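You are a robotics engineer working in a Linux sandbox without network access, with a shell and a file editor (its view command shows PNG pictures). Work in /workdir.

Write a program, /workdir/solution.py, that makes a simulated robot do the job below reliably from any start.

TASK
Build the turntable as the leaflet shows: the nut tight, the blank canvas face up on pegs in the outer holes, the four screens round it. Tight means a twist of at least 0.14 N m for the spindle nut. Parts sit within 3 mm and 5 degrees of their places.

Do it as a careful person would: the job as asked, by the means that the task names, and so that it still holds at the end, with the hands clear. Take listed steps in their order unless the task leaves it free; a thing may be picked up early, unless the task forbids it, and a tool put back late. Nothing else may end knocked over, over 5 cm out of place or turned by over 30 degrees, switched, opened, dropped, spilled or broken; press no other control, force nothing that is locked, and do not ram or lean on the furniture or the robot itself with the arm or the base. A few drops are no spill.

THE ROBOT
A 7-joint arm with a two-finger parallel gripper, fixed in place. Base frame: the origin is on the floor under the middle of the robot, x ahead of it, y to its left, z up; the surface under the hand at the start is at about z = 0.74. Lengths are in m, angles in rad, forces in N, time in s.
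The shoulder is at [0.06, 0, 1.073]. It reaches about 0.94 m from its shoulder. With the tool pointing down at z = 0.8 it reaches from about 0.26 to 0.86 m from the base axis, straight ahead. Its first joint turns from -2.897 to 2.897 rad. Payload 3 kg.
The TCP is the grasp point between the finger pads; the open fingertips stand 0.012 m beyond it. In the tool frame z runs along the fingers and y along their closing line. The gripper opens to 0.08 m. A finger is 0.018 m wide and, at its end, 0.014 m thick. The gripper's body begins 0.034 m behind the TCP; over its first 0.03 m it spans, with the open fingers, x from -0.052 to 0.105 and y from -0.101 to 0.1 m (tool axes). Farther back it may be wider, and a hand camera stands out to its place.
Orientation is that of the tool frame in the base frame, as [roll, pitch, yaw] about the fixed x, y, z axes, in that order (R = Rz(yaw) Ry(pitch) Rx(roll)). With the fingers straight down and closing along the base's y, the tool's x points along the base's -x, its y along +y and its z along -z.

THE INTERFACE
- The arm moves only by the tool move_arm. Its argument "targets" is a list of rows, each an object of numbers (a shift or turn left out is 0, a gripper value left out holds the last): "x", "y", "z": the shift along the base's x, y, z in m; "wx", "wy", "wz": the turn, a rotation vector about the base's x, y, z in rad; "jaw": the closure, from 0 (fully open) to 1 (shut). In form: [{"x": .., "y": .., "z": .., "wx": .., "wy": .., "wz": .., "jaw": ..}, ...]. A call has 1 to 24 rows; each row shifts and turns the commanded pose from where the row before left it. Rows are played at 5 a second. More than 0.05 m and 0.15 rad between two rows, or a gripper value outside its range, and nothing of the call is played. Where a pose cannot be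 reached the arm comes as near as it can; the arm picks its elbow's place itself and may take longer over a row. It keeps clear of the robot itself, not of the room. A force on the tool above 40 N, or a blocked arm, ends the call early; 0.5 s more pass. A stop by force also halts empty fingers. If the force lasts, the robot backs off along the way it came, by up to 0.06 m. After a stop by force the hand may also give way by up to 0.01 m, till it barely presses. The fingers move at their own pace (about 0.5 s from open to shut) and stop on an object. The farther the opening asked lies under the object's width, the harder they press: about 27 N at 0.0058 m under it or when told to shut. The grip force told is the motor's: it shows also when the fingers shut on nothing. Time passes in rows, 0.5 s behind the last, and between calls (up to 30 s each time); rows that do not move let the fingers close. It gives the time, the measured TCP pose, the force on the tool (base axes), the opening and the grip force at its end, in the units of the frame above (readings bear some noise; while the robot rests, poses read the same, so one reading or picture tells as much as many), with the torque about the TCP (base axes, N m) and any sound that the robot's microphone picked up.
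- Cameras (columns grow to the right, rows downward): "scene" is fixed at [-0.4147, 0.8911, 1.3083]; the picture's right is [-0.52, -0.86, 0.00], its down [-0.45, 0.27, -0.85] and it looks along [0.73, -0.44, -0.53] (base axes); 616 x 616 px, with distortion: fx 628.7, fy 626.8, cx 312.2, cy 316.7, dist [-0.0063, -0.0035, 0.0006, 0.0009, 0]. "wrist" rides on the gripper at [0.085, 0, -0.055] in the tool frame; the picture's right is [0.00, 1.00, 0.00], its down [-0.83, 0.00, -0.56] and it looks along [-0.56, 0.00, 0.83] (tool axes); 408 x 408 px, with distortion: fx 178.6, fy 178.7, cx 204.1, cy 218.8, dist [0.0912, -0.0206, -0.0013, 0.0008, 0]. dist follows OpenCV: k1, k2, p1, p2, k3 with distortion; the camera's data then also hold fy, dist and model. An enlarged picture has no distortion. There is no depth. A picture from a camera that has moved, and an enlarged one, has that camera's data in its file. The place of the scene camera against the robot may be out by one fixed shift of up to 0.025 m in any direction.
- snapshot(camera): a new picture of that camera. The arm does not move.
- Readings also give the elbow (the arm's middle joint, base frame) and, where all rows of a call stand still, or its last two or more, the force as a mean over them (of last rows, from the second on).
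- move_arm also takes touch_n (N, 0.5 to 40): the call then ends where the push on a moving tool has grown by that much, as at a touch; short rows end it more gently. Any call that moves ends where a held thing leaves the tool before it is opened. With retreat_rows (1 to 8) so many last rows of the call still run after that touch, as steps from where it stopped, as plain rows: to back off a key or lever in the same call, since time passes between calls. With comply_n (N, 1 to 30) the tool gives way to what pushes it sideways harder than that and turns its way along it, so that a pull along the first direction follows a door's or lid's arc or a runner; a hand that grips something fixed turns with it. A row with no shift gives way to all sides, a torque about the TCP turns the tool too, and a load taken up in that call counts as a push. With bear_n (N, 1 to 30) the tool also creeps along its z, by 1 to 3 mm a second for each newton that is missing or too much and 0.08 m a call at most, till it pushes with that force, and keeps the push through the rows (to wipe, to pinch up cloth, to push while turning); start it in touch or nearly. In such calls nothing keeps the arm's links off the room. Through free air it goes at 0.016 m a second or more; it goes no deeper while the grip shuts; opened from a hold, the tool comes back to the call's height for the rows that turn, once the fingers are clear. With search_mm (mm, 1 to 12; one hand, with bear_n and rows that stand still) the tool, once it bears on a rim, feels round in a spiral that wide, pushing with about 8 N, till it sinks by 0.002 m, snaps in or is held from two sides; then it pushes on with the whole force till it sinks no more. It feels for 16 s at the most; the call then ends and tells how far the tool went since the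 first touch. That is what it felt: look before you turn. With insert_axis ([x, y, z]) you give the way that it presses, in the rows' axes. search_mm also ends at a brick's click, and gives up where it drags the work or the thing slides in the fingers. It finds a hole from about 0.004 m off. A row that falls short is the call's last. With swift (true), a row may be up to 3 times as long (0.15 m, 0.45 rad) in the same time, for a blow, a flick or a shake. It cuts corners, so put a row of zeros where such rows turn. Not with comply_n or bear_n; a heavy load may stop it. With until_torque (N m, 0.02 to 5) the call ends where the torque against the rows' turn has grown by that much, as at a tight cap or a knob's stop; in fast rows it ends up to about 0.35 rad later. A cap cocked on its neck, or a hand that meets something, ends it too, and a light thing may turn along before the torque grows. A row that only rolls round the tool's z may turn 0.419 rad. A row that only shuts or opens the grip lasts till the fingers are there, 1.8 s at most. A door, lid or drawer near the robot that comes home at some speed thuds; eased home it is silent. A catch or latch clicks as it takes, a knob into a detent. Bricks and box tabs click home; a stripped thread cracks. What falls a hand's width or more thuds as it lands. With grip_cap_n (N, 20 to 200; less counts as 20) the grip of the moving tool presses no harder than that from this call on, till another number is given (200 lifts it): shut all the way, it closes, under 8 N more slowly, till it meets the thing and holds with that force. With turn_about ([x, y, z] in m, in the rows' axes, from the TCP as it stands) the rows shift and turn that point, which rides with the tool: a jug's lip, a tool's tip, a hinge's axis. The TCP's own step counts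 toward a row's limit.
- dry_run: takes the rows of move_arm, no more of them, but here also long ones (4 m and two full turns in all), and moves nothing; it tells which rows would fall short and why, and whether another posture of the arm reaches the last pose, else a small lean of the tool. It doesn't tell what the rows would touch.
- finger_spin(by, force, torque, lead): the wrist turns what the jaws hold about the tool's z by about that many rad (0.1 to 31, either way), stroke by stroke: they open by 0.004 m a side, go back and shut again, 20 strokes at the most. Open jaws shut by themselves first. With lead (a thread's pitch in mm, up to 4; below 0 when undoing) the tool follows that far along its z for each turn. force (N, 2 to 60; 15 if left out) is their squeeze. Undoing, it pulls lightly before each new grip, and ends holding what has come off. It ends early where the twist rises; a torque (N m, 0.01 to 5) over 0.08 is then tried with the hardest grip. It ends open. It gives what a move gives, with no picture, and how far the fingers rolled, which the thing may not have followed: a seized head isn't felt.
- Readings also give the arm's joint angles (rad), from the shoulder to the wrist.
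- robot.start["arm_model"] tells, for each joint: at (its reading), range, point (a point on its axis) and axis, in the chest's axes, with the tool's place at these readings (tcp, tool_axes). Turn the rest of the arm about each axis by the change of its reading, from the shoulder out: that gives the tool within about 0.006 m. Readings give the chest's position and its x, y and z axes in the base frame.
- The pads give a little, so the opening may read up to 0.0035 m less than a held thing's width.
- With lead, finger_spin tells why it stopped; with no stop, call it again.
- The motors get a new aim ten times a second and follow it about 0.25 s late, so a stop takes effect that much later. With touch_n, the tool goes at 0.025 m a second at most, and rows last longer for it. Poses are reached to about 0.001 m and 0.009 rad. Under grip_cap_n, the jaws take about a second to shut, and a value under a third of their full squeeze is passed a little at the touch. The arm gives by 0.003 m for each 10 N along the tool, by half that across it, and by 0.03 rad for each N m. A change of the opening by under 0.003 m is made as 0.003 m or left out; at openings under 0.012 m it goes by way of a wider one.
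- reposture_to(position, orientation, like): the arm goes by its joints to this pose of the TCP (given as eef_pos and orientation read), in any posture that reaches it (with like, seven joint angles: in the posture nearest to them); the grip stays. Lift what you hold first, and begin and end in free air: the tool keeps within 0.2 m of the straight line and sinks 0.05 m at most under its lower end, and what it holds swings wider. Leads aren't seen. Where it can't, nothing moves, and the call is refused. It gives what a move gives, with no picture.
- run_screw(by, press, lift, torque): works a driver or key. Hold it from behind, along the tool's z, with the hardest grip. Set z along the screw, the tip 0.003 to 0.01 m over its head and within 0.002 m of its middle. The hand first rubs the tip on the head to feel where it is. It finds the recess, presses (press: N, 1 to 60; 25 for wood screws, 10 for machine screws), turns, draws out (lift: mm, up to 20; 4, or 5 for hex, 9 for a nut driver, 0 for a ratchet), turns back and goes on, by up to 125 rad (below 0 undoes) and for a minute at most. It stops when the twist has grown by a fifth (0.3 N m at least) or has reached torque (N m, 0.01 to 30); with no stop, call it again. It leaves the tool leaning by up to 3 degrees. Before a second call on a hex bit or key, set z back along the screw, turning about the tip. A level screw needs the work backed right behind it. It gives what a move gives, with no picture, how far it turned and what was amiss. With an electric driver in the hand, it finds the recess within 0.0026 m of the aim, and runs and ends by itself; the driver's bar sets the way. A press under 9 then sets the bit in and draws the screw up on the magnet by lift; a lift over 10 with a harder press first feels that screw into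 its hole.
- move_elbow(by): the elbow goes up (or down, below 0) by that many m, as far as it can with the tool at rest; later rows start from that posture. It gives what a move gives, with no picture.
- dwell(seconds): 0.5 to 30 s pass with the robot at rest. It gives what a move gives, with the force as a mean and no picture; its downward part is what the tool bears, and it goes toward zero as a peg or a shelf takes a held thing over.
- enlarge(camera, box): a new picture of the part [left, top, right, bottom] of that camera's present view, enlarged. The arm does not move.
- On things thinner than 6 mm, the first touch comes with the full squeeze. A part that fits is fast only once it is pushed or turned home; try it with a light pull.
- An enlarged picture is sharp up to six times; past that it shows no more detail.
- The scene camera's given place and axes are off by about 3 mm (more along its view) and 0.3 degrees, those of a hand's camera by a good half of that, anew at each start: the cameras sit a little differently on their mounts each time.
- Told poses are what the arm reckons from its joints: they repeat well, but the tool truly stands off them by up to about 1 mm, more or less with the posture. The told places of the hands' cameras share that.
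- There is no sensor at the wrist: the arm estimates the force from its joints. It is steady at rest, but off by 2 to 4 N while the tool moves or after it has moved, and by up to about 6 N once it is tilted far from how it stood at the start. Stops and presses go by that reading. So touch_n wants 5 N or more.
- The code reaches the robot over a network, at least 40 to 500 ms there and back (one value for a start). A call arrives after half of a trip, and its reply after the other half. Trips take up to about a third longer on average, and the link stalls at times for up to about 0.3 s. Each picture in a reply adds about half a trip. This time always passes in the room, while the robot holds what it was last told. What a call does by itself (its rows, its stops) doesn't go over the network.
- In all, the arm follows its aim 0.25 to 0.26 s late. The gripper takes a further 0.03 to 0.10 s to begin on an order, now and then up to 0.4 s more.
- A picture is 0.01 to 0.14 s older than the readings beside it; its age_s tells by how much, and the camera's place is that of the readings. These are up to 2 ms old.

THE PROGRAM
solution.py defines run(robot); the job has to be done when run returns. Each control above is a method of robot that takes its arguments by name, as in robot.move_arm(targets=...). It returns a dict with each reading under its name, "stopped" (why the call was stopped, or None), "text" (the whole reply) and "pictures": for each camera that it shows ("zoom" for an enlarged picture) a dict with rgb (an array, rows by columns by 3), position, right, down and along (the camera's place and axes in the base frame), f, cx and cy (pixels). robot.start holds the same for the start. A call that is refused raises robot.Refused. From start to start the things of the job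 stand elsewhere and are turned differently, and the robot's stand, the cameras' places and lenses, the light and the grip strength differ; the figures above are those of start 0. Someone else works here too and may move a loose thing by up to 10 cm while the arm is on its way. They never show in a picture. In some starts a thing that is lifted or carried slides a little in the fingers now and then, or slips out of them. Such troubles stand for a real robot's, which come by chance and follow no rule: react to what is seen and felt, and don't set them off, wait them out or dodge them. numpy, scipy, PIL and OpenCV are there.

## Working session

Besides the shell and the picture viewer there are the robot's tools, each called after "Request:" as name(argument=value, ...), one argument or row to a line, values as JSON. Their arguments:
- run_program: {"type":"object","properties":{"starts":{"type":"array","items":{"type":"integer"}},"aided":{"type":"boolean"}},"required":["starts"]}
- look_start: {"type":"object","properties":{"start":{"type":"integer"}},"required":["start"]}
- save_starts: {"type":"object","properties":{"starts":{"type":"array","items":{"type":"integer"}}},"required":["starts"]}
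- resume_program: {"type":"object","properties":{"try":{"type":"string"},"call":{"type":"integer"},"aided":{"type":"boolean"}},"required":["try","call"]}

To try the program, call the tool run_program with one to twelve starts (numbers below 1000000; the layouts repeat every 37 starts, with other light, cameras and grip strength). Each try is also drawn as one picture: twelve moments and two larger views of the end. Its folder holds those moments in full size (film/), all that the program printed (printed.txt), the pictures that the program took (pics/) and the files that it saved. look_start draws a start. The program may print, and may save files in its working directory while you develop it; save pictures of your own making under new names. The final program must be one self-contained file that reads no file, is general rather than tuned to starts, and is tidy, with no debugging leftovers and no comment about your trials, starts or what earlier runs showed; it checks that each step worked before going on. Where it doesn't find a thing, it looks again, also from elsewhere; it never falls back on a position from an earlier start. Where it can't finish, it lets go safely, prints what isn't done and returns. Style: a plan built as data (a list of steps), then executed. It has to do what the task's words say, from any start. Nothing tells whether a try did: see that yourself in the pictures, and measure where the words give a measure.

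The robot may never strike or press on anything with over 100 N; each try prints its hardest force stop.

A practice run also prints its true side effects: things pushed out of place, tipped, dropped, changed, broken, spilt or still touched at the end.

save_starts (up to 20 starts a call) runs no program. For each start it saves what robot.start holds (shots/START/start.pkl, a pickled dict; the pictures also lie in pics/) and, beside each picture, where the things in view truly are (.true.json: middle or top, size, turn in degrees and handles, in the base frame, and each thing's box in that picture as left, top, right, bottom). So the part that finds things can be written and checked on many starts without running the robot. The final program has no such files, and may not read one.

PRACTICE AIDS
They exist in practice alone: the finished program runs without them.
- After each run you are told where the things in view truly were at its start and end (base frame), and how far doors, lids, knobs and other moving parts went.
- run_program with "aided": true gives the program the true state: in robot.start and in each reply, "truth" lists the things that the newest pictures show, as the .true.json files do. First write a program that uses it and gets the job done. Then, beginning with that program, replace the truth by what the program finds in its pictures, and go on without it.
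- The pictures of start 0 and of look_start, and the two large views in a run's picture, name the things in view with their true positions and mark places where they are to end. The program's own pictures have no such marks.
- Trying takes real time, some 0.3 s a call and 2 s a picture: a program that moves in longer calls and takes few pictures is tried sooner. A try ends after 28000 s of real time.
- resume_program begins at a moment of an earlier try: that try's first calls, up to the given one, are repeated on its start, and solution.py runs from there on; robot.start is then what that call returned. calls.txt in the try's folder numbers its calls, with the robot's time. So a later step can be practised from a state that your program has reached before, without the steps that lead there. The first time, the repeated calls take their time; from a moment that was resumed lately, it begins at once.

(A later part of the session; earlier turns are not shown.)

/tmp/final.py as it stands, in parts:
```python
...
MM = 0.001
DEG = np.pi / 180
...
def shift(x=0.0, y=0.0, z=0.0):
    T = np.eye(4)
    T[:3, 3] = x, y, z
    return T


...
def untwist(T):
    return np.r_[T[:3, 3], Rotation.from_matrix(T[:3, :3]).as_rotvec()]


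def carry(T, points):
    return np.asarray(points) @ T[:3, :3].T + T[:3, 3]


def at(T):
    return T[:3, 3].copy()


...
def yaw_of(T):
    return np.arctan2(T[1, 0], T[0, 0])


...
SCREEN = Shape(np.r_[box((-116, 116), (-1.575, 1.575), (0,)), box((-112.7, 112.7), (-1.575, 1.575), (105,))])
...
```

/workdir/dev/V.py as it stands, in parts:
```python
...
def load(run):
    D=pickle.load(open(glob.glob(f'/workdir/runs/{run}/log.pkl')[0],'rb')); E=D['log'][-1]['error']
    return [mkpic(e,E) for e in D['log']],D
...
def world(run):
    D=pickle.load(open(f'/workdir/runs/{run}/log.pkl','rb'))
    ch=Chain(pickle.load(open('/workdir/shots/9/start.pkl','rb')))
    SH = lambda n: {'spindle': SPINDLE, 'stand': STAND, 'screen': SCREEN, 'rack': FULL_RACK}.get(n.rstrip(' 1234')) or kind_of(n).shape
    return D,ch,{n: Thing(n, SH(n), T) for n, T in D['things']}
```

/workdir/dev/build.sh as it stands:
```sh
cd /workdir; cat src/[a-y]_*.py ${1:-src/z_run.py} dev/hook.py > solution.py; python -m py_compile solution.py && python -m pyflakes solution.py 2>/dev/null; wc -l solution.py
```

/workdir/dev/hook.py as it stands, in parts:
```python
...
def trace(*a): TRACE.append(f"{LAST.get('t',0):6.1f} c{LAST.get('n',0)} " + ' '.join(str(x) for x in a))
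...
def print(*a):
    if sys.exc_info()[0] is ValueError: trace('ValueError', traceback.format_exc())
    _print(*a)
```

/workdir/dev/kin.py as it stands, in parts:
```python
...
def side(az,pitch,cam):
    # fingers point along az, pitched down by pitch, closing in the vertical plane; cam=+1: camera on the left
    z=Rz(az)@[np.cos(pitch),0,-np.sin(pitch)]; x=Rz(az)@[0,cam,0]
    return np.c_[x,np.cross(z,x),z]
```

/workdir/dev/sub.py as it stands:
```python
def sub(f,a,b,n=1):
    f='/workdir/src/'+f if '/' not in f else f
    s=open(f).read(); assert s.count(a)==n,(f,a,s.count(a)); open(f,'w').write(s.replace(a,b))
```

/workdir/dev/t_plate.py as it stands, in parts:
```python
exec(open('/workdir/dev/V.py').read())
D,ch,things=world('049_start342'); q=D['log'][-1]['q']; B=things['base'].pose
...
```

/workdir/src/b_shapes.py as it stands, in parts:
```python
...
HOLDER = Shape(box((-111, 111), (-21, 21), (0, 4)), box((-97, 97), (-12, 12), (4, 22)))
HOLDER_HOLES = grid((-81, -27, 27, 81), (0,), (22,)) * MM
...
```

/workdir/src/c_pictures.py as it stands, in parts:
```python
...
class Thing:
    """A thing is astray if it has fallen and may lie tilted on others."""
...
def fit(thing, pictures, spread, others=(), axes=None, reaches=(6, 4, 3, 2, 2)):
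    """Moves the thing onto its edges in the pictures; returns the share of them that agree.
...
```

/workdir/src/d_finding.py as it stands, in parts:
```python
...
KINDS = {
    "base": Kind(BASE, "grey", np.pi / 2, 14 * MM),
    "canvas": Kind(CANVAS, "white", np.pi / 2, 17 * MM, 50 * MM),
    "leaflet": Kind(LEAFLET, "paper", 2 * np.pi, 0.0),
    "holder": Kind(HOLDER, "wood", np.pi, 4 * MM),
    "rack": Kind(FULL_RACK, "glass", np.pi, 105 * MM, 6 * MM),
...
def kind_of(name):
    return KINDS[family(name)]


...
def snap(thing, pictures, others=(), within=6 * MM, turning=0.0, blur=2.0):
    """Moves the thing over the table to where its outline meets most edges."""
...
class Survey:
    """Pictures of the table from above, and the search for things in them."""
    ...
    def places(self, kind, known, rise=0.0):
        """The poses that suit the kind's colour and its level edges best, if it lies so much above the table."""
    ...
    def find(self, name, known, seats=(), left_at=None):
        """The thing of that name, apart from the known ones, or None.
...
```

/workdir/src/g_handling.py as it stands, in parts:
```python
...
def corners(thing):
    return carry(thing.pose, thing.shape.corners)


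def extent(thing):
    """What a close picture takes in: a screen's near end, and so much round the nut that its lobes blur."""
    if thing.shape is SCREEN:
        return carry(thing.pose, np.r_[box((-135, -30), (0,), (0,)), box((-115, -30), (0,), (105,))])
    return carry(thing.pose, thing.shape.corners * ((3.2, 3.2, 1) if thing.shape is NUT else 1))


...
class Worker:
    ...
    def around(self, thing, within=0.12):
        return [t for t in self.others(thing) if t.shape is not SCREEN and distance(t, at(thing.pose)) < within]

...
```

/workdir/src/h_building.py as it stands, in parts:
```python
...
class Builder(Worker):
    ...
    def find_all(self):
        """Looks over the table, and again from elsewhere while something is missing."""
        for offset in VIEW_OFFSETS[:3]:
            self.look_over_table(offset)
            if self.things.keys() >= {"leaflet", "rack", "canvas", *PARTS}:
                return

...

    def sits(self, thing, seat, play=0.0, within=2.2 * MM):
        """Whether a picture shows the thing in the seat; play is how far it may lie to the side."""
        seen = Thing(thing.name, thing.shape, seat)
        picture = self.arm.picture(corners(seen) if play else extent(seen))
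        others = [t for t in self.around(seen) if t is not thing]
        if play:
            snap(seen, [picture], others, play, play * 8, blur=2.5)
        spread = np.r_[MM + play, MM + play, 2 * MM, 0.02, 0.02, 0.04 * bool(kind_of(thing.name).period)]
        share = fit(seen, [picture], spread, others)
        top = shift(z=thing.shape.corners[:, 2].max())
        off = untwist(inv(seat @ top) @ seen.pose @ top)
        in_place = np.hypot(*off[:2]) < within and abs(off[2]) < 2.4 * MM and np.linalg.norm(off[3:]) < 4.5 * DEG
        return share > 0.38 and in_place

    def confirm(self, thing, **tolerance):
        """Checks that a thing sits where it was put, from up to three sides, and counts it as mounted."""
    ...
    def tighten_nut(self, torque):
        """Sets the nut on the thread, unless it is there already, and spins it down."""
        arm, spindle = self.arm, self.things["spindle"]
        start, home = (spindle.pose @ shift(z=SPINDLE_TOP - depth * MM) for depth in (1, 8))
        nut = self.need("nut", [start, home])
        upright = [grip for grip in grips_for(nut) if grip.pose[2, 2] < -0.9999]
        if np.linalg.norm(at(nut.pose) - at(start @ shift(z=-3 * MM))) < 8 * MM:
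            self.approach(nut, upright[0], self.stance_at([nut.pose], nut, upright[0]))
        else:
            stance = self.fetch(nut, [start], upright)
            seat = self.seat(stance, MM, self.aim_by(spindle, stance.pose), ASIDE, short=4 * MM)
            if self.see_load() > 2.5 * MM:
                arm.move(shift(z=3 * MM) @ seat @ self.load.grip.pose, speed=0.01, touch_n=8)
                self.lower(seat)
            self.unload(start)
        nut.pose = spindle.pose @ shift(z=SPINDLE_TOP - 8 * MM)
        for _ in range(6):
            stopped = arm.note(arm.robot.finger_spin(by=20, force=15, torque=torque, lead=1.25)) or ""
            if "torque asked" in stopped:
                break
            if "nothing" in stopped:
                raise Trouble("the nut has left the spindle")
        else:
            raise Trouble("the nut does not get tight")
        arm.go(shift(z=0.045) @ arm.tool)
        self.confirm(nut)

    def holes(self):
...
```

```bash
cd /workdir && cat src/d_finding.py
```

```text
# ---------------------------------------------------------------- finding things

# Ranges of purpleness, warmth and brightness (logarithms), all counted from the table's.
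COLOURS = {
    "table": ((-0.09, 0.06), (-0.15, 0.3), (-0.8, 0.5)),
    "white": ((0.07, 0.35), (-0.25, 0.15), (-0.03, 3)),
    "paper": ((0.09, 0.35), (-0.15, 0.25), (-0.3, 3)),
    "glass": ((0.04, 0.2), (-0.4, 0.1), (-0.7, 0.0)),
    "grey": ((0.14, 0.45), (-0.3, 0.05), (-1.5, -0.25)),
    "black": ((0.05, 0.5), (-0.25, 0.25), (-5, -0.45)),
    "blue": ((0.1, 1.2), (-3, -0.5), (-3, 1)),
    "wood": ((-0.15, 0.35), (0.45, 1.15), (-2.5, 0.1)),
    "yellow": ((-4, -0.15), (0.4, 5), (-1.2, 1)),
    "brass": ((-3, -0.1), (0.3, 3), (-2, 1)),
    "orange": ((0.1, 0.9), (0.6, 3), (-2, 1)),
    "red": ((0.6, 3), (0.6, 3), (-3, 1)),
}
BURNT = np.log(253)
LYING = turn(y=np.pi / 2)


@dataclass(eq=False)
class Kind:
    """What a thing looks like: period is the turn that leaves it looking the same, 0 if it is round."""
    shape: Shape
    colour: str
    period: float
    level: float
    foot: float = 0.0


KINDS = {
    "base": Kind(BASE, "grey", np.pi / 2, 14 * MM),
    "canvas": Kind(CANVAS, "white", np.pi / 2, 17 * MM, 50 * MM),
    "leaflet": Kind(LEAFLET, "paper", 2 * np.pi, 0.0),
    "holder": Kind(HOLDER, "wood", np.pi, 4 * MM),
    "rack": Kind(FULL_RACK, "glass", np.pi, 105 * MM, 6 * MM),
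    "screen": Kind(SCREEN, "glass", np.pi, 105 * MM, 6 * MM),
    "yellow arm": Kind(YELLOW, "yellow", np.pi, 12 * MM),
    "orange arm": Kind(ORANGE, "orange", np.pi, 12 * MM),
    "hub": Kind(HUB, "blue", np.pi / 2, 14 * MM),
    "slide ring": Kind(RING, "white", 0, 10 * MM),
    "nut": Kind(NUT, "red", 0, 12 * MM),
    "collar": Kind(COLLAR, "brass", 0, 7 * MM),
    "peg": Kind(PEG, "black", 0, -3 * MM, 23 * MM),
}


def family(name):
    return name.rstrip(" 1234")


def kind_of(name):
    return KINDS[family(name)]


def lies(thing):
    return abs(thing.pose[2, 2]) < 0.6


def distance(thing, point):
    return np.linalg.norm(carry(thing.pose, thing.shape.skin) - point, axis=1).min()


def clashes(thing, other):
    """Whether a thing would take up much of the room of another."""
    middle = thing.shape.skin.mean(0)
    core = carry(inv(other.pose) @ thing.pose, middle + 0.8 * (thing.shape.skin[::3] - middle))
    twins = thing.shape is other.shape and np.linalg.norm(at(thing.pose) - at(other.pose)) < 18 * MM
    return twins or other.shape.hides(core, core + 1e-6).mean() > 0.5


def leeway(thing):
    """How far a thing that rests on something may be off."""
    height, tilt = (3 * MM, 0.1) if thing.astray else (0.5 * MM, 0)
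    return np.r_[5 * MM, 5 * MM, height, tilt, tilt, 0.1 * bool(kind_of(thing.name).period or lies(thing))]


def fit_resting(thing, pictures, spread, others, **options):
    """Fits a thing that keeps its height unless it is astray."""
    before = thing.pose
    share = fit(thing, pictures, spread, others, turn(z=yaw_of(before)), **options)
    if not thing.astray:
        thing.pose = moved_to(thing.pose, at(beneath(thing.pose, before)))
    return share


def lying_poses(place):
    return [place @ turn(z=yaw) @ LYING for yaw in np.arange(0, np.pi, np.pi / 10)]


def resting_poses(kind, place, known):
    """The ways in which a thing may rest at a place."""
    if any(t.shape is BASE and np.abs(carry(inv(t.pose), at(place))[:2]).max() < 0.14 for t in known):
        place = shift(z=14 * MM) @ place
    if kind.shape is HUB:
        return [place @ turn(z=yaw) for yaw in np.arange(0, kind.period, 6 * DEG)]
    if kind.shape is not PEG:
        return [place]
    for holder in (t for t in known if t.shape is HOLDER):
        for hole in carry(holder.pose, HOLDER_HOLES):
            if np.linalg.norm((hole - at(place))[:2]) < 14 * MM:
                return [shift(*hole + 10 * MM * UP)]
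    return [place, *lying_poses(place @ shift(z=-11 * MM))]


def propped(shape, pose, ground, steps):
    """The pose raised, and tilted in ever finer steps, to lie as low as the ground lets it."""
    points, middle = shape.skin[::1 + len(shape.skin) // 500], shape.skin.mean(0)
    for step in steps:
        pivot = shift(*carry(pose, middle))
        poses = [pivot @ turn(x, y) @ inv(pivot) @ pose for x, y in grid(*[np.arange(-3, 4) * step] * 2)]
        lifts = [(ground(skin) - skin[:, 2]).max() for skin in (carry(T, points) for T in poses)]
        pose = shift(z=min(lifts)) @ poses[np.argmin(lifts)]
    return pose


def fallen_poses(kind, place, ground):
    """The ways in which a thing may lie at a place after a fall."""
    poses = [] if kind.shape is PEG else [propped(kind.shape, pose, ground, np.array([12, 4, 1.3]) * DEG)
                                          for pose in resting_poses(kind, place, [])]
    if kind.shape in (PEG, RING, COLLAR):
        centred = shift(z=-kind.shape.corners[:, 2].mean())
        poses += [propped(kind.shape, pose @ centred, ground, [0]) for pose in lying_poses(place)]
    return poses


def search_steps(thing, pictures, within, blur):
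    pixel = min((np.linalg.norm(at(thing.pose) - p.eye) / p.f for p in pictures), default=1)
    return np.linspace(-within, within, 2 * min(int(np.ceil(within / (pixel * blur))), 20) + 1)


def snap(thing, pictures, others=(), within=6 * MM, turning=0.0, blur=2.0):
    """Moves the thing over the table to where its outline meets most edges."""
    steps, radius = search_steps(thing, pictures, within, blur), thing.shape.radius
    x, y, yaw = grid(steps, steps, search_steps(thing, pictures, turning * radius, blur) / radius).T
    moves, frame = np.c_[x, y, 0 * x, 0 * x, 0 * x, yaw], shift(*at(thing.pose))
    scores = scan(thing, pictures, moves, frame, others, blur)
    thing.pose = frame @ twist(moves[scores.argmax()]) @ inv(frame) @ thing.pose
    return scores.max()


def agreement(thing, picture):
    """How much of the thing's outline lies right on edges; a short outline counts for little."""
    points, normals = outline(thing, picture, spacing=2)
    if not len(points):
        return 0.0
    offsets, weights = edge_offsets(picture, points, normals, 3)
    return (weights * np.exp(-1.5 * offsets ** 2)).sum() / (len(points) + 200)


def find_in_hand(thing, picture):
    """Moves a held thing to where it has slid between the pads; returns the share of edges that agree."""
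    pads, expected, guesses = picture.tool @ shift(z=3 * MM), thing.pose, []
    moves = grid(search_steps(thing, [picture], 10 * MM, 3), (-0.4 * MM, 0, 0.4 * MM), np.arange(-3, 4) * MM, 0, 0, 0)

    def likelihood(pose):
        slide = untwist(inv(pads) @ pose @ inv(expected) @ pads)
        pinched = (np.abs(carry(inv(pads) @ pose, thing.shape.skin)[:, ::2]) < 12 * MM).all(1).any()
        return pinched * max(1 - 0.4 * abs(slide[4]) - 4 * np.linalg.norm(slide[:3]), 0)

    for depth, angle in grid(np.arange(-12, 25, 6) * MM, np.arange(-24, 25, 3) * DEG):
        guess = Thing(thing.name, thing.shape, pads @ shift(z=depth) @ turn(y=angle) @ inv(pads) @ expected)
        scores = scan(guess, [picture], moves, pads, blur=2.5)
        guess.pose = pads @ twist(moves[scores.argmax()]) @ inv(pads) @ guess.pose
        guesses.append((scores.max() * likelihood(guess.pose), guess))
    spread = np.array([20 * MM, MM, 20 * MM, 0.02, 0.3, 0.15 if thing.shape is HUB else 0.02])
    share = fit(thing, [picture], (0.3 * MM, MM, 0.3 * MM, 0.02, 0.002, 0.02), axes=pads, reaches=(3, 2, 2))
    results = [(1.06 * agreement(thing, picture), share, thing.pose)]
    for _, guess in sorted(guesses, key=lambda entry: -entry[0])[:14]:
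        share = fit(guess, [picture], spread, axes=pads, reaches=(6, 5, 4, 3, 2, 2))
        results.append((agreement(guess, picture) * likelihood(guess.pose), share, guess.pose))
    merit, share, thing.pose = max(results, key=lambda result: result[0])
    return share * (merit > 0)


def turn_cone_right(peg, pictures, others=()):
    """A peg's cone is black and its pin bright; turns it end for end if it was taken the other way."""
    def light(picture, points):
        return sample(picture.rgb, picture.project(points)[None])[0, :, 1]

    ends, body, core = [], Thing("body", PEG_BODY, peg.pose), carry(peg.pose, PEG_BODY.skin * 0.7)
    for end in (1, -1):
        tip = carry(peg.pose, grid((-1.5, 0, 1.5), (-1.5, 0, 1.5), (13 * end, 15 * end, 17 * end)) * MM)
        shades = [light(p, tip)[p.sees(tip, [body, *others])] / light(p, core).mean() for p in pictures]
        ends.append(np.concatenate([*shades, [1.5] * 4]).mean())
    if ends[0] > ends[1]:
        peg.pose = peg.pose @ turn(x=np.pi)


def likeness(shade, colour):
    low, high = np.float32(COLOURS[colour]).T
    a, b, c = cv2.split(np.clip(np.minimum(shade - low, high - shade) * np.float32([25, 10, 7]) + 0.5, 0, 1))
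    return a * b * c


def fill(mask, pixels, value=1):
    cv2.fillConvexPoly(mask, cv2.convexHull(np.int32(np.clip(pixels, -1e5, 1e5) * 16)), value, shift=4)


def peaks(score, least, apart):
    """The cells of the highest peaks, eight at most."""
    cells = []
    while len(cells) < 8 and score.max() > least:
        cells.append(divmod(int(score.argmax()), score.shape[1]))
        cv2.circle(score, cells[-1][::-1], apart, 0, -1)
    return cells


class Survey:
    """Pictures of the table from above, and the search for things in them."""
    CELL, CORNER, SIZE = 3 * MM, np.array([-0.4, -0.8]), (480, 630)

    def __init__(self, pictures):
        """Where a picture is burnt out, it may show the table or something white."""
        mix = np.float32([(1, 1, 0), (-2, 0, 1), (1, -1, 0)])
        shades = [np.log(cv2.GaussianBlur(p.rgb, (0, 0), 0.8) + 3) @ mix for p in pictures]
        pixels = np.concatenate([cv2.blur(shade, (5, 5))[::8, ::8].reshape(-1, 3) for shade in shades])
        pixels = pixels[(pixels[:, 2] < BURNT) & (np.abs(pixels[:, 1] - np.median(pixels[:, 1])) < 0.25)]
        table = np.median(pixels[np.abs(pixels[:, 0] - np.percentile(pixels[:, 0], 1)) < 0.045], axis=0)
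        self.shades = {}
        for picture, shade in zip(pictures, shades):
            bare = (np.abs(shade[..., :2] - table[:2]) < (0.05, 0.2)).all(2) | (shade[..., 2] > BURNT)
            if bare.mean() > 0.03:
                self.shades[picture] = shade - np.float32([*table[:2], np.median(shade[bare, 2])])
        if not self.shades:
            raise Trouble("the table is not in sight")
        green, burnt = self.plan_view(
            lambda p: (likeness(self.shades[p], "table"), np.log(p.rgb[..., 1] + 3) > BURNT), TABLE)
        self.table, self.searched = self.hull(green), self.hull(green + burnt)

    def hull(self, view):
        """The convex area that takes in all wide patches of a plan view."""
        patches = cv2.morphologyEx(np.uint8(view > 0.5), cv2.MORPH_OPEN, np.ones((7, 7)))
        if patches.any():
            fill(patches, cv2.findNonZero(patches))
        return patches

    def plan_view(self, layers, z, known=()):
        """The means of each picture's layers over the cells of the level z, where no known thing covers them."""
        total = 0
        for picture in self.shades:
            lens = np.array([(picture.f, 0, picture.centre[0]), (0, picture.f, picture.centre[1]), (0, 0, 1)])
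            cells = np.transpose([(0, self.CELL, 0), (self.CELL, 0, 0), np.r_[self.CORNER, z] - picture.eye])
            free = np.ones(picture.rgb.shape[:2], np.float32)
            for thing in known:
                for solid in thing.shape.solids:
                    fill(free, picture.project(carry(thing.pose, solid)), 0)
            free = cv2.erode(free, np.ones((5, 5)))
            stack = cv2.blur(cv2.merge([free, *[layer * free for layer in layers(picture)]]), (3, 3))
            total += cv2.warpPerspective(stack, lens @ picture.camera[:3, :3].T @ cells, self.SIZE[::-1],
                                         flags=cv2.INTER_LINEAR | cv2.WARP_INVERSE_MAP)
        count, *sums = cv2.split(total)
        return sums / np.maximum(count, 0.8)

    def cells(self, points):
        return tuple(np.clip(np.int32((points[:, :2] - self.CORNER) / self.CELL + 0.5), 0, np.subtract(self.SIZE, 1)).T)

    def heights(self, things):
        """The height of the top of the things over each cell."""
        heights = np.full(self.SIZE, TABLE)
        solids = [carry(t.pose, solid) for t in things for solid in t.shape.solids]
        for solid in sorted(solids, key=lambda solid: solid[:, 2].max()):
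            fill(heights, (solid[:, 1::-1] - self.CORNER[::-1]) / self.CELL, solid[:, 2].max())
        return heights

    def places(self, kind, known, rise=0.0):
        """The poses that suit the kind's colour and its level edges best, if it lies so much above the table."""
        view, *edges = self.plan_view(lambda p: (likeness(self.shades[p], kind.colour), *cv2.split(p.level_tensor())),
                                      TABLE + rise + kind.foot + kind.level, known)
        shape, half = kind.shape, int(kind.shape.radius / self.CELL) + 4
        level = shape.sharp & (np.abs(shape.points[:, 2] - kind.level) < 2.5 * MM) & (np.abs(shape.runs[:, 2]) < 0.1)
        best, yaws = np.zeros(self.SIZE, np.float32), np.zeros(self.SIZE)
        first, last = (-135 * DEG, 46 * DEG) if shape is LEAFLET else (0, kind.period or DEG)
        for yaw in np.arange(first, last, 5 * DEG):
            inside, lines = (np.zeros((2 * half + 1, 2 * half + 1), number) for number in (np.float32, np.complex64))
            fill(inside, carry(turn(z=yaw), shape.corners)[:, 1::-1] / self.CELL + half)
            around = cv2.dilate(inside, np.ones((7, 7))) - inside
            points, runs = (carry(turn(z=yaw), vectors[level]) for vectors in (shape.points, shape.runs))
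            cells = tuple(np.int32(points[:, :2] / self.CELL + half + 0.5).T)
            np.add.at(lines, cells, (runs @ (1j, -1, 0)) ** 2 / len(runs))
            outlined = sum(cv2.filter2D(part, -1, cv2.GaussianBlur(kernel, (0, 0), 1.0))
                           for part, kernel in zip(edges, (lines.real, lines.imag)))
            filled, spilt = (cv2.filter2D(view, -1, area / area.sum()).clip(0) for area in (inside, around))
            score = (filled - 0.6 * spilt + 6 * outlined * np.sqrt(filled)) * self.searched
            yaws[score > best] = yaw
            best = np.maximum(best, score)
        return [flat(*self.CORNER + self.CELL * np.array(cell), TABLE + kind.foot, yaws[cell])
                for cell in peaks(best, 0.08, max(6, half // 2))]

    def places_on_plate(self, known):
        """A peg has nearly the colour of the base's plate: where it lies on that, only its edges show."""
        base, level = next(t for t in known if t.shape is BASE), TABLE + 26 * MM
        covering = [replace(t, shape=POSTS) if t is base else t for t in known]
        edges, = self.plan_view(lambda p: [np.linalg.norm(p.tensor(1.0), axis=2)], level, covering)
        plate = np.zeros_like(edges)
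        fill(plate, np.transpose(self.cells(carry(base.pose, box((-132, 132), (-132, 132), (0,))))[::-1]))
        score = cv2.GaussianBlur(edges * plate, (0, 0), 3)
        return [shift(*self.CORNER + self.CELL * np.array(cell), level) for cell in peaks(score, 0.8 * score.max(), 3)]

    def showing(self, thing):
        points = carry(thing.pose, thing.shape.skin[::7])
        return [p for p in self.shades if p.holds(p.project(points)).mean() > 0.02]

    def colour_share(self, thing, colour, others):
        """The share of the thing's visible skin that has the colour."""
        points, shares = carry(thing.pose, thing.shape.skin[::1 + len(thing.shape.skin) // 600]), [[0.0] * 10]
        for picture in self.showing(thing):
            alike = likeness(sample(self.shades[picture], picture.project(points)[None]), colour)[0]
            shares.append(alike[picture.sees(points, [thing, *others], hand=False)])
        return np.concatenate(shares).mean()

    def settle(self, guesses, known):
        """The one of the guesses for a place that fits the pictures best, and how well it does."""
        kind, pictures = kind_of(guesses[0].name), self.showing(guesses[0])
        near = [t for t in known if distance(t, at(guesses[0].pose)) < 0.1]
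        if kind.shape in (LEAFLET, FULL_RACK):
            snap(guesses[0], pictures, near, 40 * MM, 9 * DEG, blur=4)
        scores = [snap(thing, pictures, near, 9 * MM, 3 * DEG * (len(guesses) == 1))
                  * self.colour_share(thing, kind.colour, near) for thing in guesses]
        results, doubt = [], 1.6 * kind.shape.radius / MM
        for k in np.argsort(scores)[::-1][:4]:
            thing = guesses[k]
            fit_resting(thing, pictures, leeway(thing), near, reaches=(4, 3, 2, 2))
            if kind.shape is PEG and lies(thing):
                turn_cone_right(thing, pictures, near)
            share = scan(thing, pictures, np.zeros((1, 6)), thing.pose, near, 1.0, doubt=doubt)[0]
            results.append((share * self.colour_share(thing, kind.colour, near) ** 0.3, thing))
        return max(results, key=lambda result: result[0])

    def find(self, name, known, seats=(), left_at=None):
        """The thing of that name, apart from the known ones, or None.

        With seats, it was on its way to one of them. It may then have fallen on top of other things,
        most likely near the point where it left the hand.
        """
        def rank(result):
            merit, thing = result
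            if thing.astray:
                merit *= max(0.9 - 1.5 * np.linalg.norm((at(thing.pose) - left_at)[:2]), 0.45)
            return merit

        kind = kind_of(name)
        covering = [t for t in known if t.shape is not (HOLDER if kind.shape is PEG else BASE)]
        groups = [[Thing(name, kind.shape, pose) for pose in resting_poses(kind, place, known)]
                  for place in self.places(kind, covering)]
        if seats and kind.shape is PEG:
            groups += [[Thing(name, PEG, pose) for pose in lying_poses(place)] for place in self.places_on_plate(known)]
        if seats:
            heights = self.heights([t for t in known if t.shape is not SPINDLE])
            covering = [t for t in known if t.shape not in (BASE, SPINDLE, HOLDER, RING, HUB, YELLOW, ORANGE, COLLAR)]
            groups += [[Thing(name, kind.shape, seat)] for seat in seats]
            groups += [[Thing(name, kind.shape, pose, True)
                        for pose in fallen_poses(kind, place, lambda points: heights[self.cells(points)])]
                       for rise in (10 * MM, 30 * MM, 54 * MM) for place in self.places(kind, covering, rise)]
        results = [(merit, thing) for merit, thing in (self.settle(guesses, known) for guesses in groups)
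                   if not any(clashes(thing, other) for other in known)]
        merit, thing = max(results, key=rank, default=(0, None))
        return thing if merit > 0.17 else None

    def free_spots(self, things, shoulder):
        """Places on the table within easy reach, those with most room round them first."""
        free = self.table * (self.heights(things) == TABLE)
        room = np.minimum(cv2.distanceTransform(free, cv2.DIST_L2, 5) * self.CELL, 0.12).ravel()
        points = self.CORNER + self.CELL * grid(*map(np.arange, self.SIZE))
        radius = np.linalg.norm(points - shoulder[:2], axis=1)
        room *= (radius > 0.33) & (radius < 0.72)
        while room.max() > 0.035:
            yield points[room.argmax()]
            room[np.linalg.norm(points - points[room.argmax()], axis=1) < 0.06] = 0

    def on_table(self, points):
        return cv2.erode(self.table, np.ones((9, 9)))[self.cells(points)].all()
```

```bash
cd /workdir && grep -n "HOLDER" src/b_shapes.py && cat > /tmp/t.py <<'EOF'
exec(open('/workdir/dev/V.py').read())
P,D=load('055_start372')
pics=[p for p in P[:30] if p.tag in('travel','look_over_table')][:24]
print(len(pics),[p.tag for p in P[:30]])
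S=Survey(pics); known=[]
for n in ['base','canvas','leaflet','holder','rack','yellow arm','orange arm','hub','slide ring','nut','collar']:
    t=S.find(n,known); known.append(t)
holder=known[3]; print(carry(holder.pose,HOLDER_HOLES), yaw_of(holder.pose)/DEG)
for k in range(4):
    cov=[t for t in known if t.shape is not HOLDER]
    print([at(p)[:2].round(3) for p in S.places(KINDS['peg'],cov)])
    t=S.find(f'peg {k+1}',known); known.append(t); print(at(t.pose))
EOF
OMP_NUM_THREADS=1 python /tmp/t.py
```

```text
139:HOLDER = Shape(box((-111, 111), (-21, 21), (0, 4)), box((-97, 97), (-12, 12), (4, 22)))
140:HOLDER_HOLES = grid((-81, -27, 27, 81), (0,), (22,)) * MM
24 ['__init__', '__init__', '__init__', '__init__', 'travel', 'travel', 'travel', 'travel', 'travel', 'travel', 'travel', 'travel', 'travel', 'travel', 'travel', 'travel', 'travel', 'travel', 'travel', 'travel', 'travel', 'travel', 'travel', 'travel', 'travel', 'travel', 'travel', 'travel', 'travel', 'travel']
[[0.8131 0.2599 0.762 ]
 [0.7749 0.298  0.762 ]
 [0.7367 0.3362 0.762 ]
 [0.6985 0.3744 0.762 ]] 135.04465688367276
[array([0.599, 0.259]), array([0.737, 0.136]), array([1.037, 0.247]), array([0.788, 0.304]), array([0.746, 0.343]), array([0.947, 0.157]), array([1.01, 0.22]), array([0.983, 0.193])]
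[0.734  0.1347 0.763 ]
[array([0.599, 0.259]), array([1.037, 0.247]), array([0.788, 0.304]), array([0.746, 0.343]), array([0.947, 0.157]), array([1.01, 0.22]), array([0.983, 0.193]), array([0.965, 0.175])]
[0.5953 0.258  0.763 ]
[array([1.037, 0.247]), array([0.788, 0.304]), array([0.746, 0.343]), array([0.947, 0.157]), array([1.01, 0.22]), array([0.983, 0.193]), array([0.965, 0.175]), array([0.998, 0.205])]
[0.7358 0.3371 0.772 ]
[array([1.037, 0.247]), array([0.788, 0.304]), array([0.947, 0.157]), array([1.01, 0.22]), array([0.983, 0.193]), array([0.965, 0.175]), array([0.998, 0.205]), array([0.89 , 0.085])]
[0.7826 0.2992 0.763 ]
```

```bash
cd /workdir && PYTHONPATH=dev python - <<'EOF'
from sub import sub
sub('d_finding.py', "if np.linalg.norm((hole - at(place))[:2]) < 14 * MM:", "if np.linalg.norm((hole - at(place))[:2]) < 20 * MM:")
EOF
python - <<'EOF'
import glob,re,numpy as np,collections
R=collections.defaultdict(list)
for f in sorted(glob.glob('/workdir/runs/05[345]*/trace.txt')):
    for l in open(f):
        m=re.search(r'c\d+ (\w+) ([a-z ]+?)( \d)? p\d+ sh ([\d.]+)',l)
        if m: R[m[1],m[2]].append(float(m[4]))
for k,v in sorted(R.items()):
    v=np.sort(v); print(k,len(v),v[:7],np.percentile(v,[10,50]).round(2))
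EOF
```

```text
('aim', 'base') 360 [0.49 0.5  0.5  0.52 0.53 0.55 0.57] [0.61 0.7 ]
('aim', 'hub') 90 [0.49 0.5  0.51 0.52 0.52 0.52 0.52] [0.53 0.64]
('aim', 'orange arm') 192 [0.4  0.4  0.41 0.44 0.45 0.46 0.46] [0.49 0.61]
('aim', 'spindle') 369 [0.46 0.46 0.46 0.47 0.47 0.47 0.47] [0.51 0.59]
('aim', 'yellow arm') 348 [0.5  0.5  0.51 0.51 0.53 0.53 0.54] [0.59 0.69]
('check_neighbours', 'collar') 102 [0.36 0.36 0.49 0.49 0.52 0.52 0.52] [0.54 0.7 ]
('check_neighbours', 'hub') 28 [0.57 0.57 0.62 0.62 0.62 0.62 0.64] [0.62 0.68]
('check_neighbours', 'nut') 116 [0.32 0.33 0.33 0.34 0.34 0.34 0.36] [0.4  0.52]
('check_neighbours', 'orange arm') 82 [0.39 0.39 0.53 0.53 0.57 0.57 0.59] [0.6  0.69]
('check_neighbours', 'peg') 558 [0.18 0.3  0.36 0.54 0.54 0.55 0.55] [0.67 0.79]
('check_neighbours', 'yellow arm') 50 [0.49 0.49 0.51 0.51 0.51 0.51 0.56] [0.51 0.67]
('find_screens', 'rack') 30 [0.43 0.44 0.44 0.45 0.47 0.47 0.48] [0.45 0.56]
('measure_base', 'base') 429 [0.42 0.59 0.59 0.59 0.61 0.61 0.61] [0.67 0.76]
('see_load', 'canvas') 60 [0.67 0.68 0.71 0.72 0.73 0.74 0.74] [0.74 0.82]
('see_load', 'collar') 93 [0.61 0.62 0.62 0.62 0.62 0.62 0.63] [0.64 0.72]
('see_load', 'hub') 91 [0.54 0.57 0.58 0.6  0.6  0.6  0.6 ] [0.61 0.69]
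('see_load', 'nut') 98 [0.42 0.42 0.43 0.45 0.46 0.47 0.47] [0.49 0.6 ]
('see_load', 'orange arm') 90 [0.48 0.5  0.52 0.53 0.53 0.53 0.54] [0.55 0.66]
('see_load', 'peg') 377 [0.45 0.46 0.47 0.47 0.47 0.47 0.47] [0.52 0.61]
('see_load', 'screen') 361 [0.64 0.65 0.65 0.65 0.65 0.65 0.65] [0.71 0.85]
('see_load', 'slide ring') 92 [0.56 0.56 0.56 0.57 0.58 0.58 0.59] [0.6 0.7]
('see_load', 'yellow arm') 91 [0.51 0.53 0.53 0.54 0.55 0.55 0.57] [0.59 0.68]
('sight', 'canvas') 150 [0.68 0.68 0.69 0.69 0.69 0.69 0.69] [0.73 0.83]
('sight', 'collar') 159 [0.04 0.04 0.21 0.38 0.44 0.44 0.45] [0.49 0.62]
('sight', 'hub') 155 [0.16 0.51 0.56 0.56 0.56 0.57 0.57] [0.59 0.66]
('sight', 'nut') 160 [0.35 0.35 0.35 0.35 0.35 0.35 0.36] [0.38 0.43]
('sight', 'orange arm') 150 [0.49 0.49 0.53 0.53 0.54 0.54 0.55] [0.58 0.68]
('sight', 'peg') 671 [0.03 0.04 0.04 0.04 0.04 0.04 0.06] [0.59 0.7 ]
('sight', 'rack') 605 [0.28 0.29 0.3  0.31 0.33 0.33 0.34] [0.46 0.59]
('sight', 'slide ring') 164 [0.08 0.09 0.55 0.56 0.57 0.57 0.58] [0.6  0.69]
('sight', 'yellow arm') 163 [0.08 0.09 0.09 0.15 0.57 0.57 0.57] [0.6  0.72]
('sits', 'canvas') 91 [0.6  0.64 0.65 0.66 0.66 0.67 0.67] [0.68 0.8 ]
('sits', 'collar') 30 [0.44 0.45 0.46 0.46 0.46 0.48 0.48] [0.46 0.54]
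('sits', 'hub') 30 [0.55 0.57 0.59 0.6  0.61 0.61 0.62] [0.6  0.71]
('sits', 'nut') 30 [0.38 0.41 0.42 0.44 0.44 0.44 0.45] [0.44 0.53]
('sits', 'orange arm') 30 [0.58 0.59 0.59 0.59 0.62 0.63 0.64] [0.59 0.73]
('sits', 'peg') 120 [0.5  0.52 0.53 0.54 0.54 0.54 0.54] [0.56 0.64]
('sits', 'screen') 244 [0.35 0.38 0.38 0.4  0.43 0.43 0.47] [0.6  0.69]
('sits', 'slide ring') 30 [0.75 0.75 0.75 0.76 0.76 0.78 0.8 ] [0.76 0.84]
('sits', 'yellow arm') 30 [0.63 0.63 0.66 0.66 0.67 0.68 0.68] [0.66 0.76]
```

```bash
cd /workdir && grep -H "sight rack" runs/0[345]*/trace.txt | awk '{for(i=1;i<=NF;i++) if($i=="sh" && $(i+1)<0.36) print}' | cut -c1-170; grep -H "sits nut\|sits screen\|sits collar" runs/0[345]*/trace.txt | awk '{for(i=1;i<=NF;i++) if($i=="sh" && $(i+1)<0.42) print}' | cut -c1-170
```

```text
runs/033_start78/trace.txt: 743.6 c481 sight rack p146 sh 0.33 d [0.2 1.  0.8] [-0.  -0.  -0.1] at [0.5994 0.5121 0.7468] | true-est [-1.4 14.9 40.2] tilt 1
runs/033_start81/trace.txt: 745.7 c470 sight rack p145 sh 0.32 d [0.2 0.7 0.5] [ 0.  -0.   0.1] at [0.06   0.7143 0.7465] | true-est [-10.   10.7  40.5] tilt 1
runs/033_start87/trace.txt: 772.5 c528 sight rack p175 sh 0.35 d [ 0.  -0.1  2.7] [0. 0. 0.] at [0.0255 0.6789 0.7487] | true-est [-10.5  10.1  38.3] tilt 1
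runs/034_start88/trace.txt: 968.8 c620 sight rack p187 sh 0.34 d [-0.7  0.2  1. ] [0.  0.  0.2] at [-0.0104  0.7848  0.747 ] | true-est [-9.6 10.2 40. ] tilt 1
runs/034_start90/trace.txt:1000.1 c655 sight rack p244 sh 0.34 d [ 0.2 -2.6 -0.1] [-0.   0.   0.2] at [0.1004 0.6755 0.7459] | true-est [  9.6 -10.5  41.1] tilt 1
runs/034_start96/trace.txt: 748.4 c464 sight rack p144 sh 0.32 d [0.1 0.1 1. ] [ 0.  -0.  -0.1] at [0.061 0.715 0.747] | true-est [-11.  10.  40.] tilt 1
runs/036_start104/trace.txt: 760.6 c480 sight rack p146 sh 0.27 d [-0.2 -0.7  1.3] [0.  0.  0.2] at [0.0626 0.7833 0.7473] | true-est [ 11.4 -12.3  39.7] tilt 1
runs/036_start45/trace.txt: 740.1 c459 sight rack p139 sh 0.23 d [-0.  -1.   1.3] [-0.   0.   0.1] at [0.0614 0.7135 0.7473] | true-est [-11.4  11.5  39.7] tilt 1
runs/036_start93/trace.txt: 760.2 c527 sight rack p178 sh 0.35 d [-0.7 -1.5  0.4] [-0.  -0.   0.1] at [-0.0083  0.7122  0.7464] | true-est [ 12.3 -11.2  40.6] tilt 1
runs/043_start10/trace.txt: 893.2 c490 sight rack p143 sh 0.34 d [-0.1 -1.   0.7] [-0.   0.  -0.6] at [0.0255 0.7489 0.7467] | true-est [-10.5  11.1  40.3] tilt 1
runs/043_start102/trace.txt: 818.8 c544 sight rack p176 sh 0.32 d [-0.7 -0.8  0.9] [0.  0.  0.3] at [0.0617 0.7836 0.7469] | true-est [-11.7  11.4  40.1] tilt 1
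runs/043_start222/trace.txt: 797.9 c485 sight rack p149 sh 0.34 d [ 0.6 -0.9  2.1] [-0.  -0.  -0.3] at [0.0621 0.7143 0.7481] | true-est [-12.1  10.7  38.9] tilt 1
runs/049_start336/trace.txt:1132.8 c560 sight rack p181 sh 0.32 d [0.1 0.8 0.2] [ 0.   0.  -0.5] at [0.026  0.7499 0.7462] 
runs/049_start338/trace.txt: 962.8 c570 sight rack p179 sh 0.33 d [ 0.1  0.6 -0. ] [ 0.   0.  -0.2] at [0.0611 0.7143 0.746 ] 
runs/049_start341/trace.txt: 780.0 c467 sight rack p145 sh 0.33 d [-0.1  0.4  0.8] [ 0.  -0.  -0.1] at [0.0603 0.7146 0.7468] 
runs/053_start348/trace.txt: 751.5 c479 sight rack p146 sh 0.31 d [1.1 0.  1.1] [ 0.  0. -0.] at [0.0969 0.8206 0.7471] 
runs/053_start349/trace.txt: 879.2 c497 sight rack p146 sh 0.34 d [ 0.2 -1.5  0.2] [-0.   0.   0.2] at [0.0986 0.676  0.7462] 
runs/054_start358/trace.txt:1014.1 c683 sight rack p249 sh 0.34 d [0.1 0.6 0.6] [ 0.  -0.   0.2] at [-0.0099  0.7851  0.7466] 
runs/054_start359/trace.txt: 825.0 c485 sight rack p146 sh 0.33 d [-0.1  0.6  0.4] [0.  0.  0.2] at [0.0949 0.7494 0.7464] 
runs/055_start363/trace.txt: 856.0 c463 sight rack p146 sh 0.35 d [0.5 0.4 1.1] [ 0.  -0.   0.1] at [0.0606 0.7854 0.7471] 
runs/055_start364/trace.txt: 799.4 c478 sight rack p145 sh 0.34 d [-0.5 -0.1  1.9] [0.  0.  0.2] at [0.6471 0.4107 0.7479] 
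runs/055_start367/trace.txt: 810.5 c469 sight rack p143 sh 0.33 d [0.2 0.8 0.1] [-0.  -0.   0.2] at [0.026  0.75   0.7461] 
runs/055_start369/trace.txt: 861.3 c487 sight rack p146 sh 0.29 d [ 0.3  0.8 -0.1] [-0.   0.  -0.5] at [0.0614 0.7142 0.7459] 
runs/055_start370/trace.txt:1139.5 c749 sight rack p256 sh 0.28 d [ 0.5 -0.5  1.5] [ 0.  -0.  -0.3] at [0.0616 0.7144 0.7475] 
runs/055_start371/trace.txt: 811.5 c524 sight rack p176 sh 0.30 d [-0.1 -1.1  1.4] [0.  0.  0.2] at [-0.0098  0.7833  0.7474] 
runs/033_start87/trace.txt: 809.6 c561 sits screen 1 p184 sh 0.41 d [2.3 1.8 0.1] [-0.1  0.2 -1.9] at [0.3897 0.4487 0.7541] | true-est [-2.9 -1.8  0.4] tilt 0
runs/053_start346/trace.txt: 468.6 c254 sits nut p85 sh 0.41 d [-0.1 -0.2  0.2] [-0.2 -0.  -0. ] at [0.2922 0.3667 0.8042] 
runs/053_start349/trace.txt:1074.0 c640 sits screen 3 p188 sh 0.38 d [ 0.9  2.7 -0.6] [-0.1 -0.1 -1.2] at [0.4854 0.2821 0.7534] 
runs/055_start364/trace.txt: 974.2 c615 sits screen 3 p188 sh 0.40 d [ 3.3 -0.3  0.2] [-0.1 -0.1 -1.9] at [ 0.7618 -0.0249  0.7542] 
runs/055_start365/trace.txt: 566.3 c303 sits nut p117 sh 0.38 d [-0.4 -0.1  0.1] [ 0.2 -0.1  0. ] at [0.4131 0.4308 0.8041] 
runs/055_start365/trace.txt:1124.1 c693 sits screen 3 p225 sh 0.38 d [0.8 3.4 0.2] [ 0.1 -0.  -1.2] at [0.5009 0.3459 0.7542] 
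runs/055_start369/trace.txt:1053.4 c634 sits screen 3 p189 sh 0.35 d [ 1.8  2.2 -0.2] [-0.3 -0.2 -1.2] at [0.4205 0.3053 0.7538] 
```

```bash
cd /workdir && PYTHONPATH=dev python - <<'EOF'
from sub import sub
sub('h_building.py', '''    def sits(self, thing, seat, play=0.0, within=2.2 * MM):
        """Whether a picture shows the thing in the seat; play is how far it may lie to the side."""
        seen = Thing(thing.name, thing.shape, seat)
        picture = self.arm.picture(corners(seen) if play else extent(seen))
        others = [t for t in self.around(seen) if t is not thing]
        if play:
            snap(seen, [picture], others, play, play * 8, blur=2.5)
        spread = np.r_[MM + play, MM + play, 2 * MM, 0.02, 0.02, 0.04 * bool(kind_of(thing.name).period)]
        share = fit(seen, [picture], spread, others)
        top = shift(z=thing.shape.corners[:, 2].max())
        off = untwist(inv(seat @ top) @ seen.pose @ top)
        in_place = np.hypot(*off[:2]) < within and abs(off[2]) < 2.4 * MM and np.linalg.norm(off[3:]) < 4.5 * DEG
        return share > 0.38 and in_place
''', '''    def sits(self, thing, seat, play=0.0, within=2.2 * MM, least=0.38):
        """Whether a picture shows the thing in the seat; play is how far it may lie to the side."""
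        trials = [Thing(thing.name, thing.shape, seat)]
        picture = self.arm.picture(corners(trials[0]) if play else extent(trials[0]))
        others = [t for t in self.around(trials[0]) if t is not thing]
        if play:
            trials.append(replace(trials[0]))
            snap(trials[1], [picture], others, play, play * 8, blur=2.5)
        spread = np.r_[MM + play, MM + play, 2 * MM, 0.02, 0.02, 0.04 * bool(kind_of(thing.name).period)]
        shares = [fit(trial, [picture], spread, others) for trial in trials]
        top = shift(z=thing.shape.corners[:, 2].max())
        off = untwist(inv(seat @ top) @ trials[np.argmax(shares)].pose @ top)
        in_place = np.hypot(*off[:2]) < within and abs(off[2]) < 2.4 * MM and np.linalg.norm(off[3:]) < 4.5 * DEG
        return max(shares) > least and in_place
''')
sub('h_building.py', "        self.confirm(nut)\n", "        self.confirm(nut, least=0.28)\n")
EOF
cat > /tmp/t.py <<'EOF'
exec(open('/workdir/dev/V.py').read())
for run,n in (('055_start369',189),('053_start349',188),('055_start364',188),('055_start365',225)):
    P,D=load(run); _,ch,W=world(run)
    F=[f for f in D['fits'] if f['pics']==[n]][0]
    others=[replace(W[a],pose=T) for a,T in F['others']]; play=2.5*MM
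    spread = np.r_[MM + play, MM + play, 2 * MM, 0.02, 0.02, 0.04]
    t=Thing('screen 3',SCREEN,F['ref']); s=fit(t,[P[n]],spread,others); d=untwist(inv(F['ref'])@t.pose)
    print(run,F['share'],s,d[:3]*1e3,d[3:]/DEG)
EOF
OMP_NUM_THREADS=1 python /tmp/t.py
```

```text
055_start369 0.35494125 0.6123429 [-0.0548 -1.0018  1.0529] [-0.4912  0.0743 -0.1142]
053_start349 0.38080543 0.66851074 [-0.2112  0.2341  0.4332] [-0.1862 -0.0656 -0.1563]
055_start364 0.40268576 0.45723748 [ 0.1242 -1.2885  0.7672] [-1.0251 -0.1242 -0.0122]
055_start365 0.38179603 0.6097358 [1.2572 0.3585 0.3174] [ 0.0342  0.0497 -0.1371]
```

```bash
cd /workdir && sh dev/build.sh && cat dev/sumrun.py
```

```text
2242 solution.py
# usage: sumrun.py NNN : notable lines of each try
import glob,sys,re
for d in sorted(glob.glob(f'/workdir/runs/{sys.argv[1]}*')):
    print('==',d.split('/')[-1]); n=0
    for l in open(d+'/trace.txt'):
        m=re.search(r'c\d+ (\w+) ([a-z 0-9]+) p\d+ sh ([\d.]+) d \[(.*?)\] \[(.*?)\]',l); show=False
        if m:
            t=[abs(float(x)) for x in m[4].split()]; r=[abs(float(x)) for x in m[5].split()]
            n+=m[1]=='see_load'
            show=float(m[3])<.36 or (m[1]=='see_load' and (max(t)>1.8 or max(r)>1.5)) or (m[1] in('aim','sits') and (max(t)>2.5 or max(r)>2.5) and m[2]!='canvas') or max(t)>6
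            l=re.sub(r' at \[.*?\]','',l)
        elif ' follow p' in l: show=max(abs(float(x)) for x in re.findall(r'(?:by|base|err) (-?[\d.]+)',l))>2.4
        elif 'lower left' in l: show=float(l.split()[-1])>1.8
        elif 'stopped' in l: show='changed by as much' not in l and 'torque asked' not in l; l=l.replace("move_arm {'stopped': ",'')
        elif '!!' in l or 'Error' in l or 'cpu' in l or 'move_aside' in l: show=True
        if show: print(re.sub(r' +',' ',l.strip())[:150])
```

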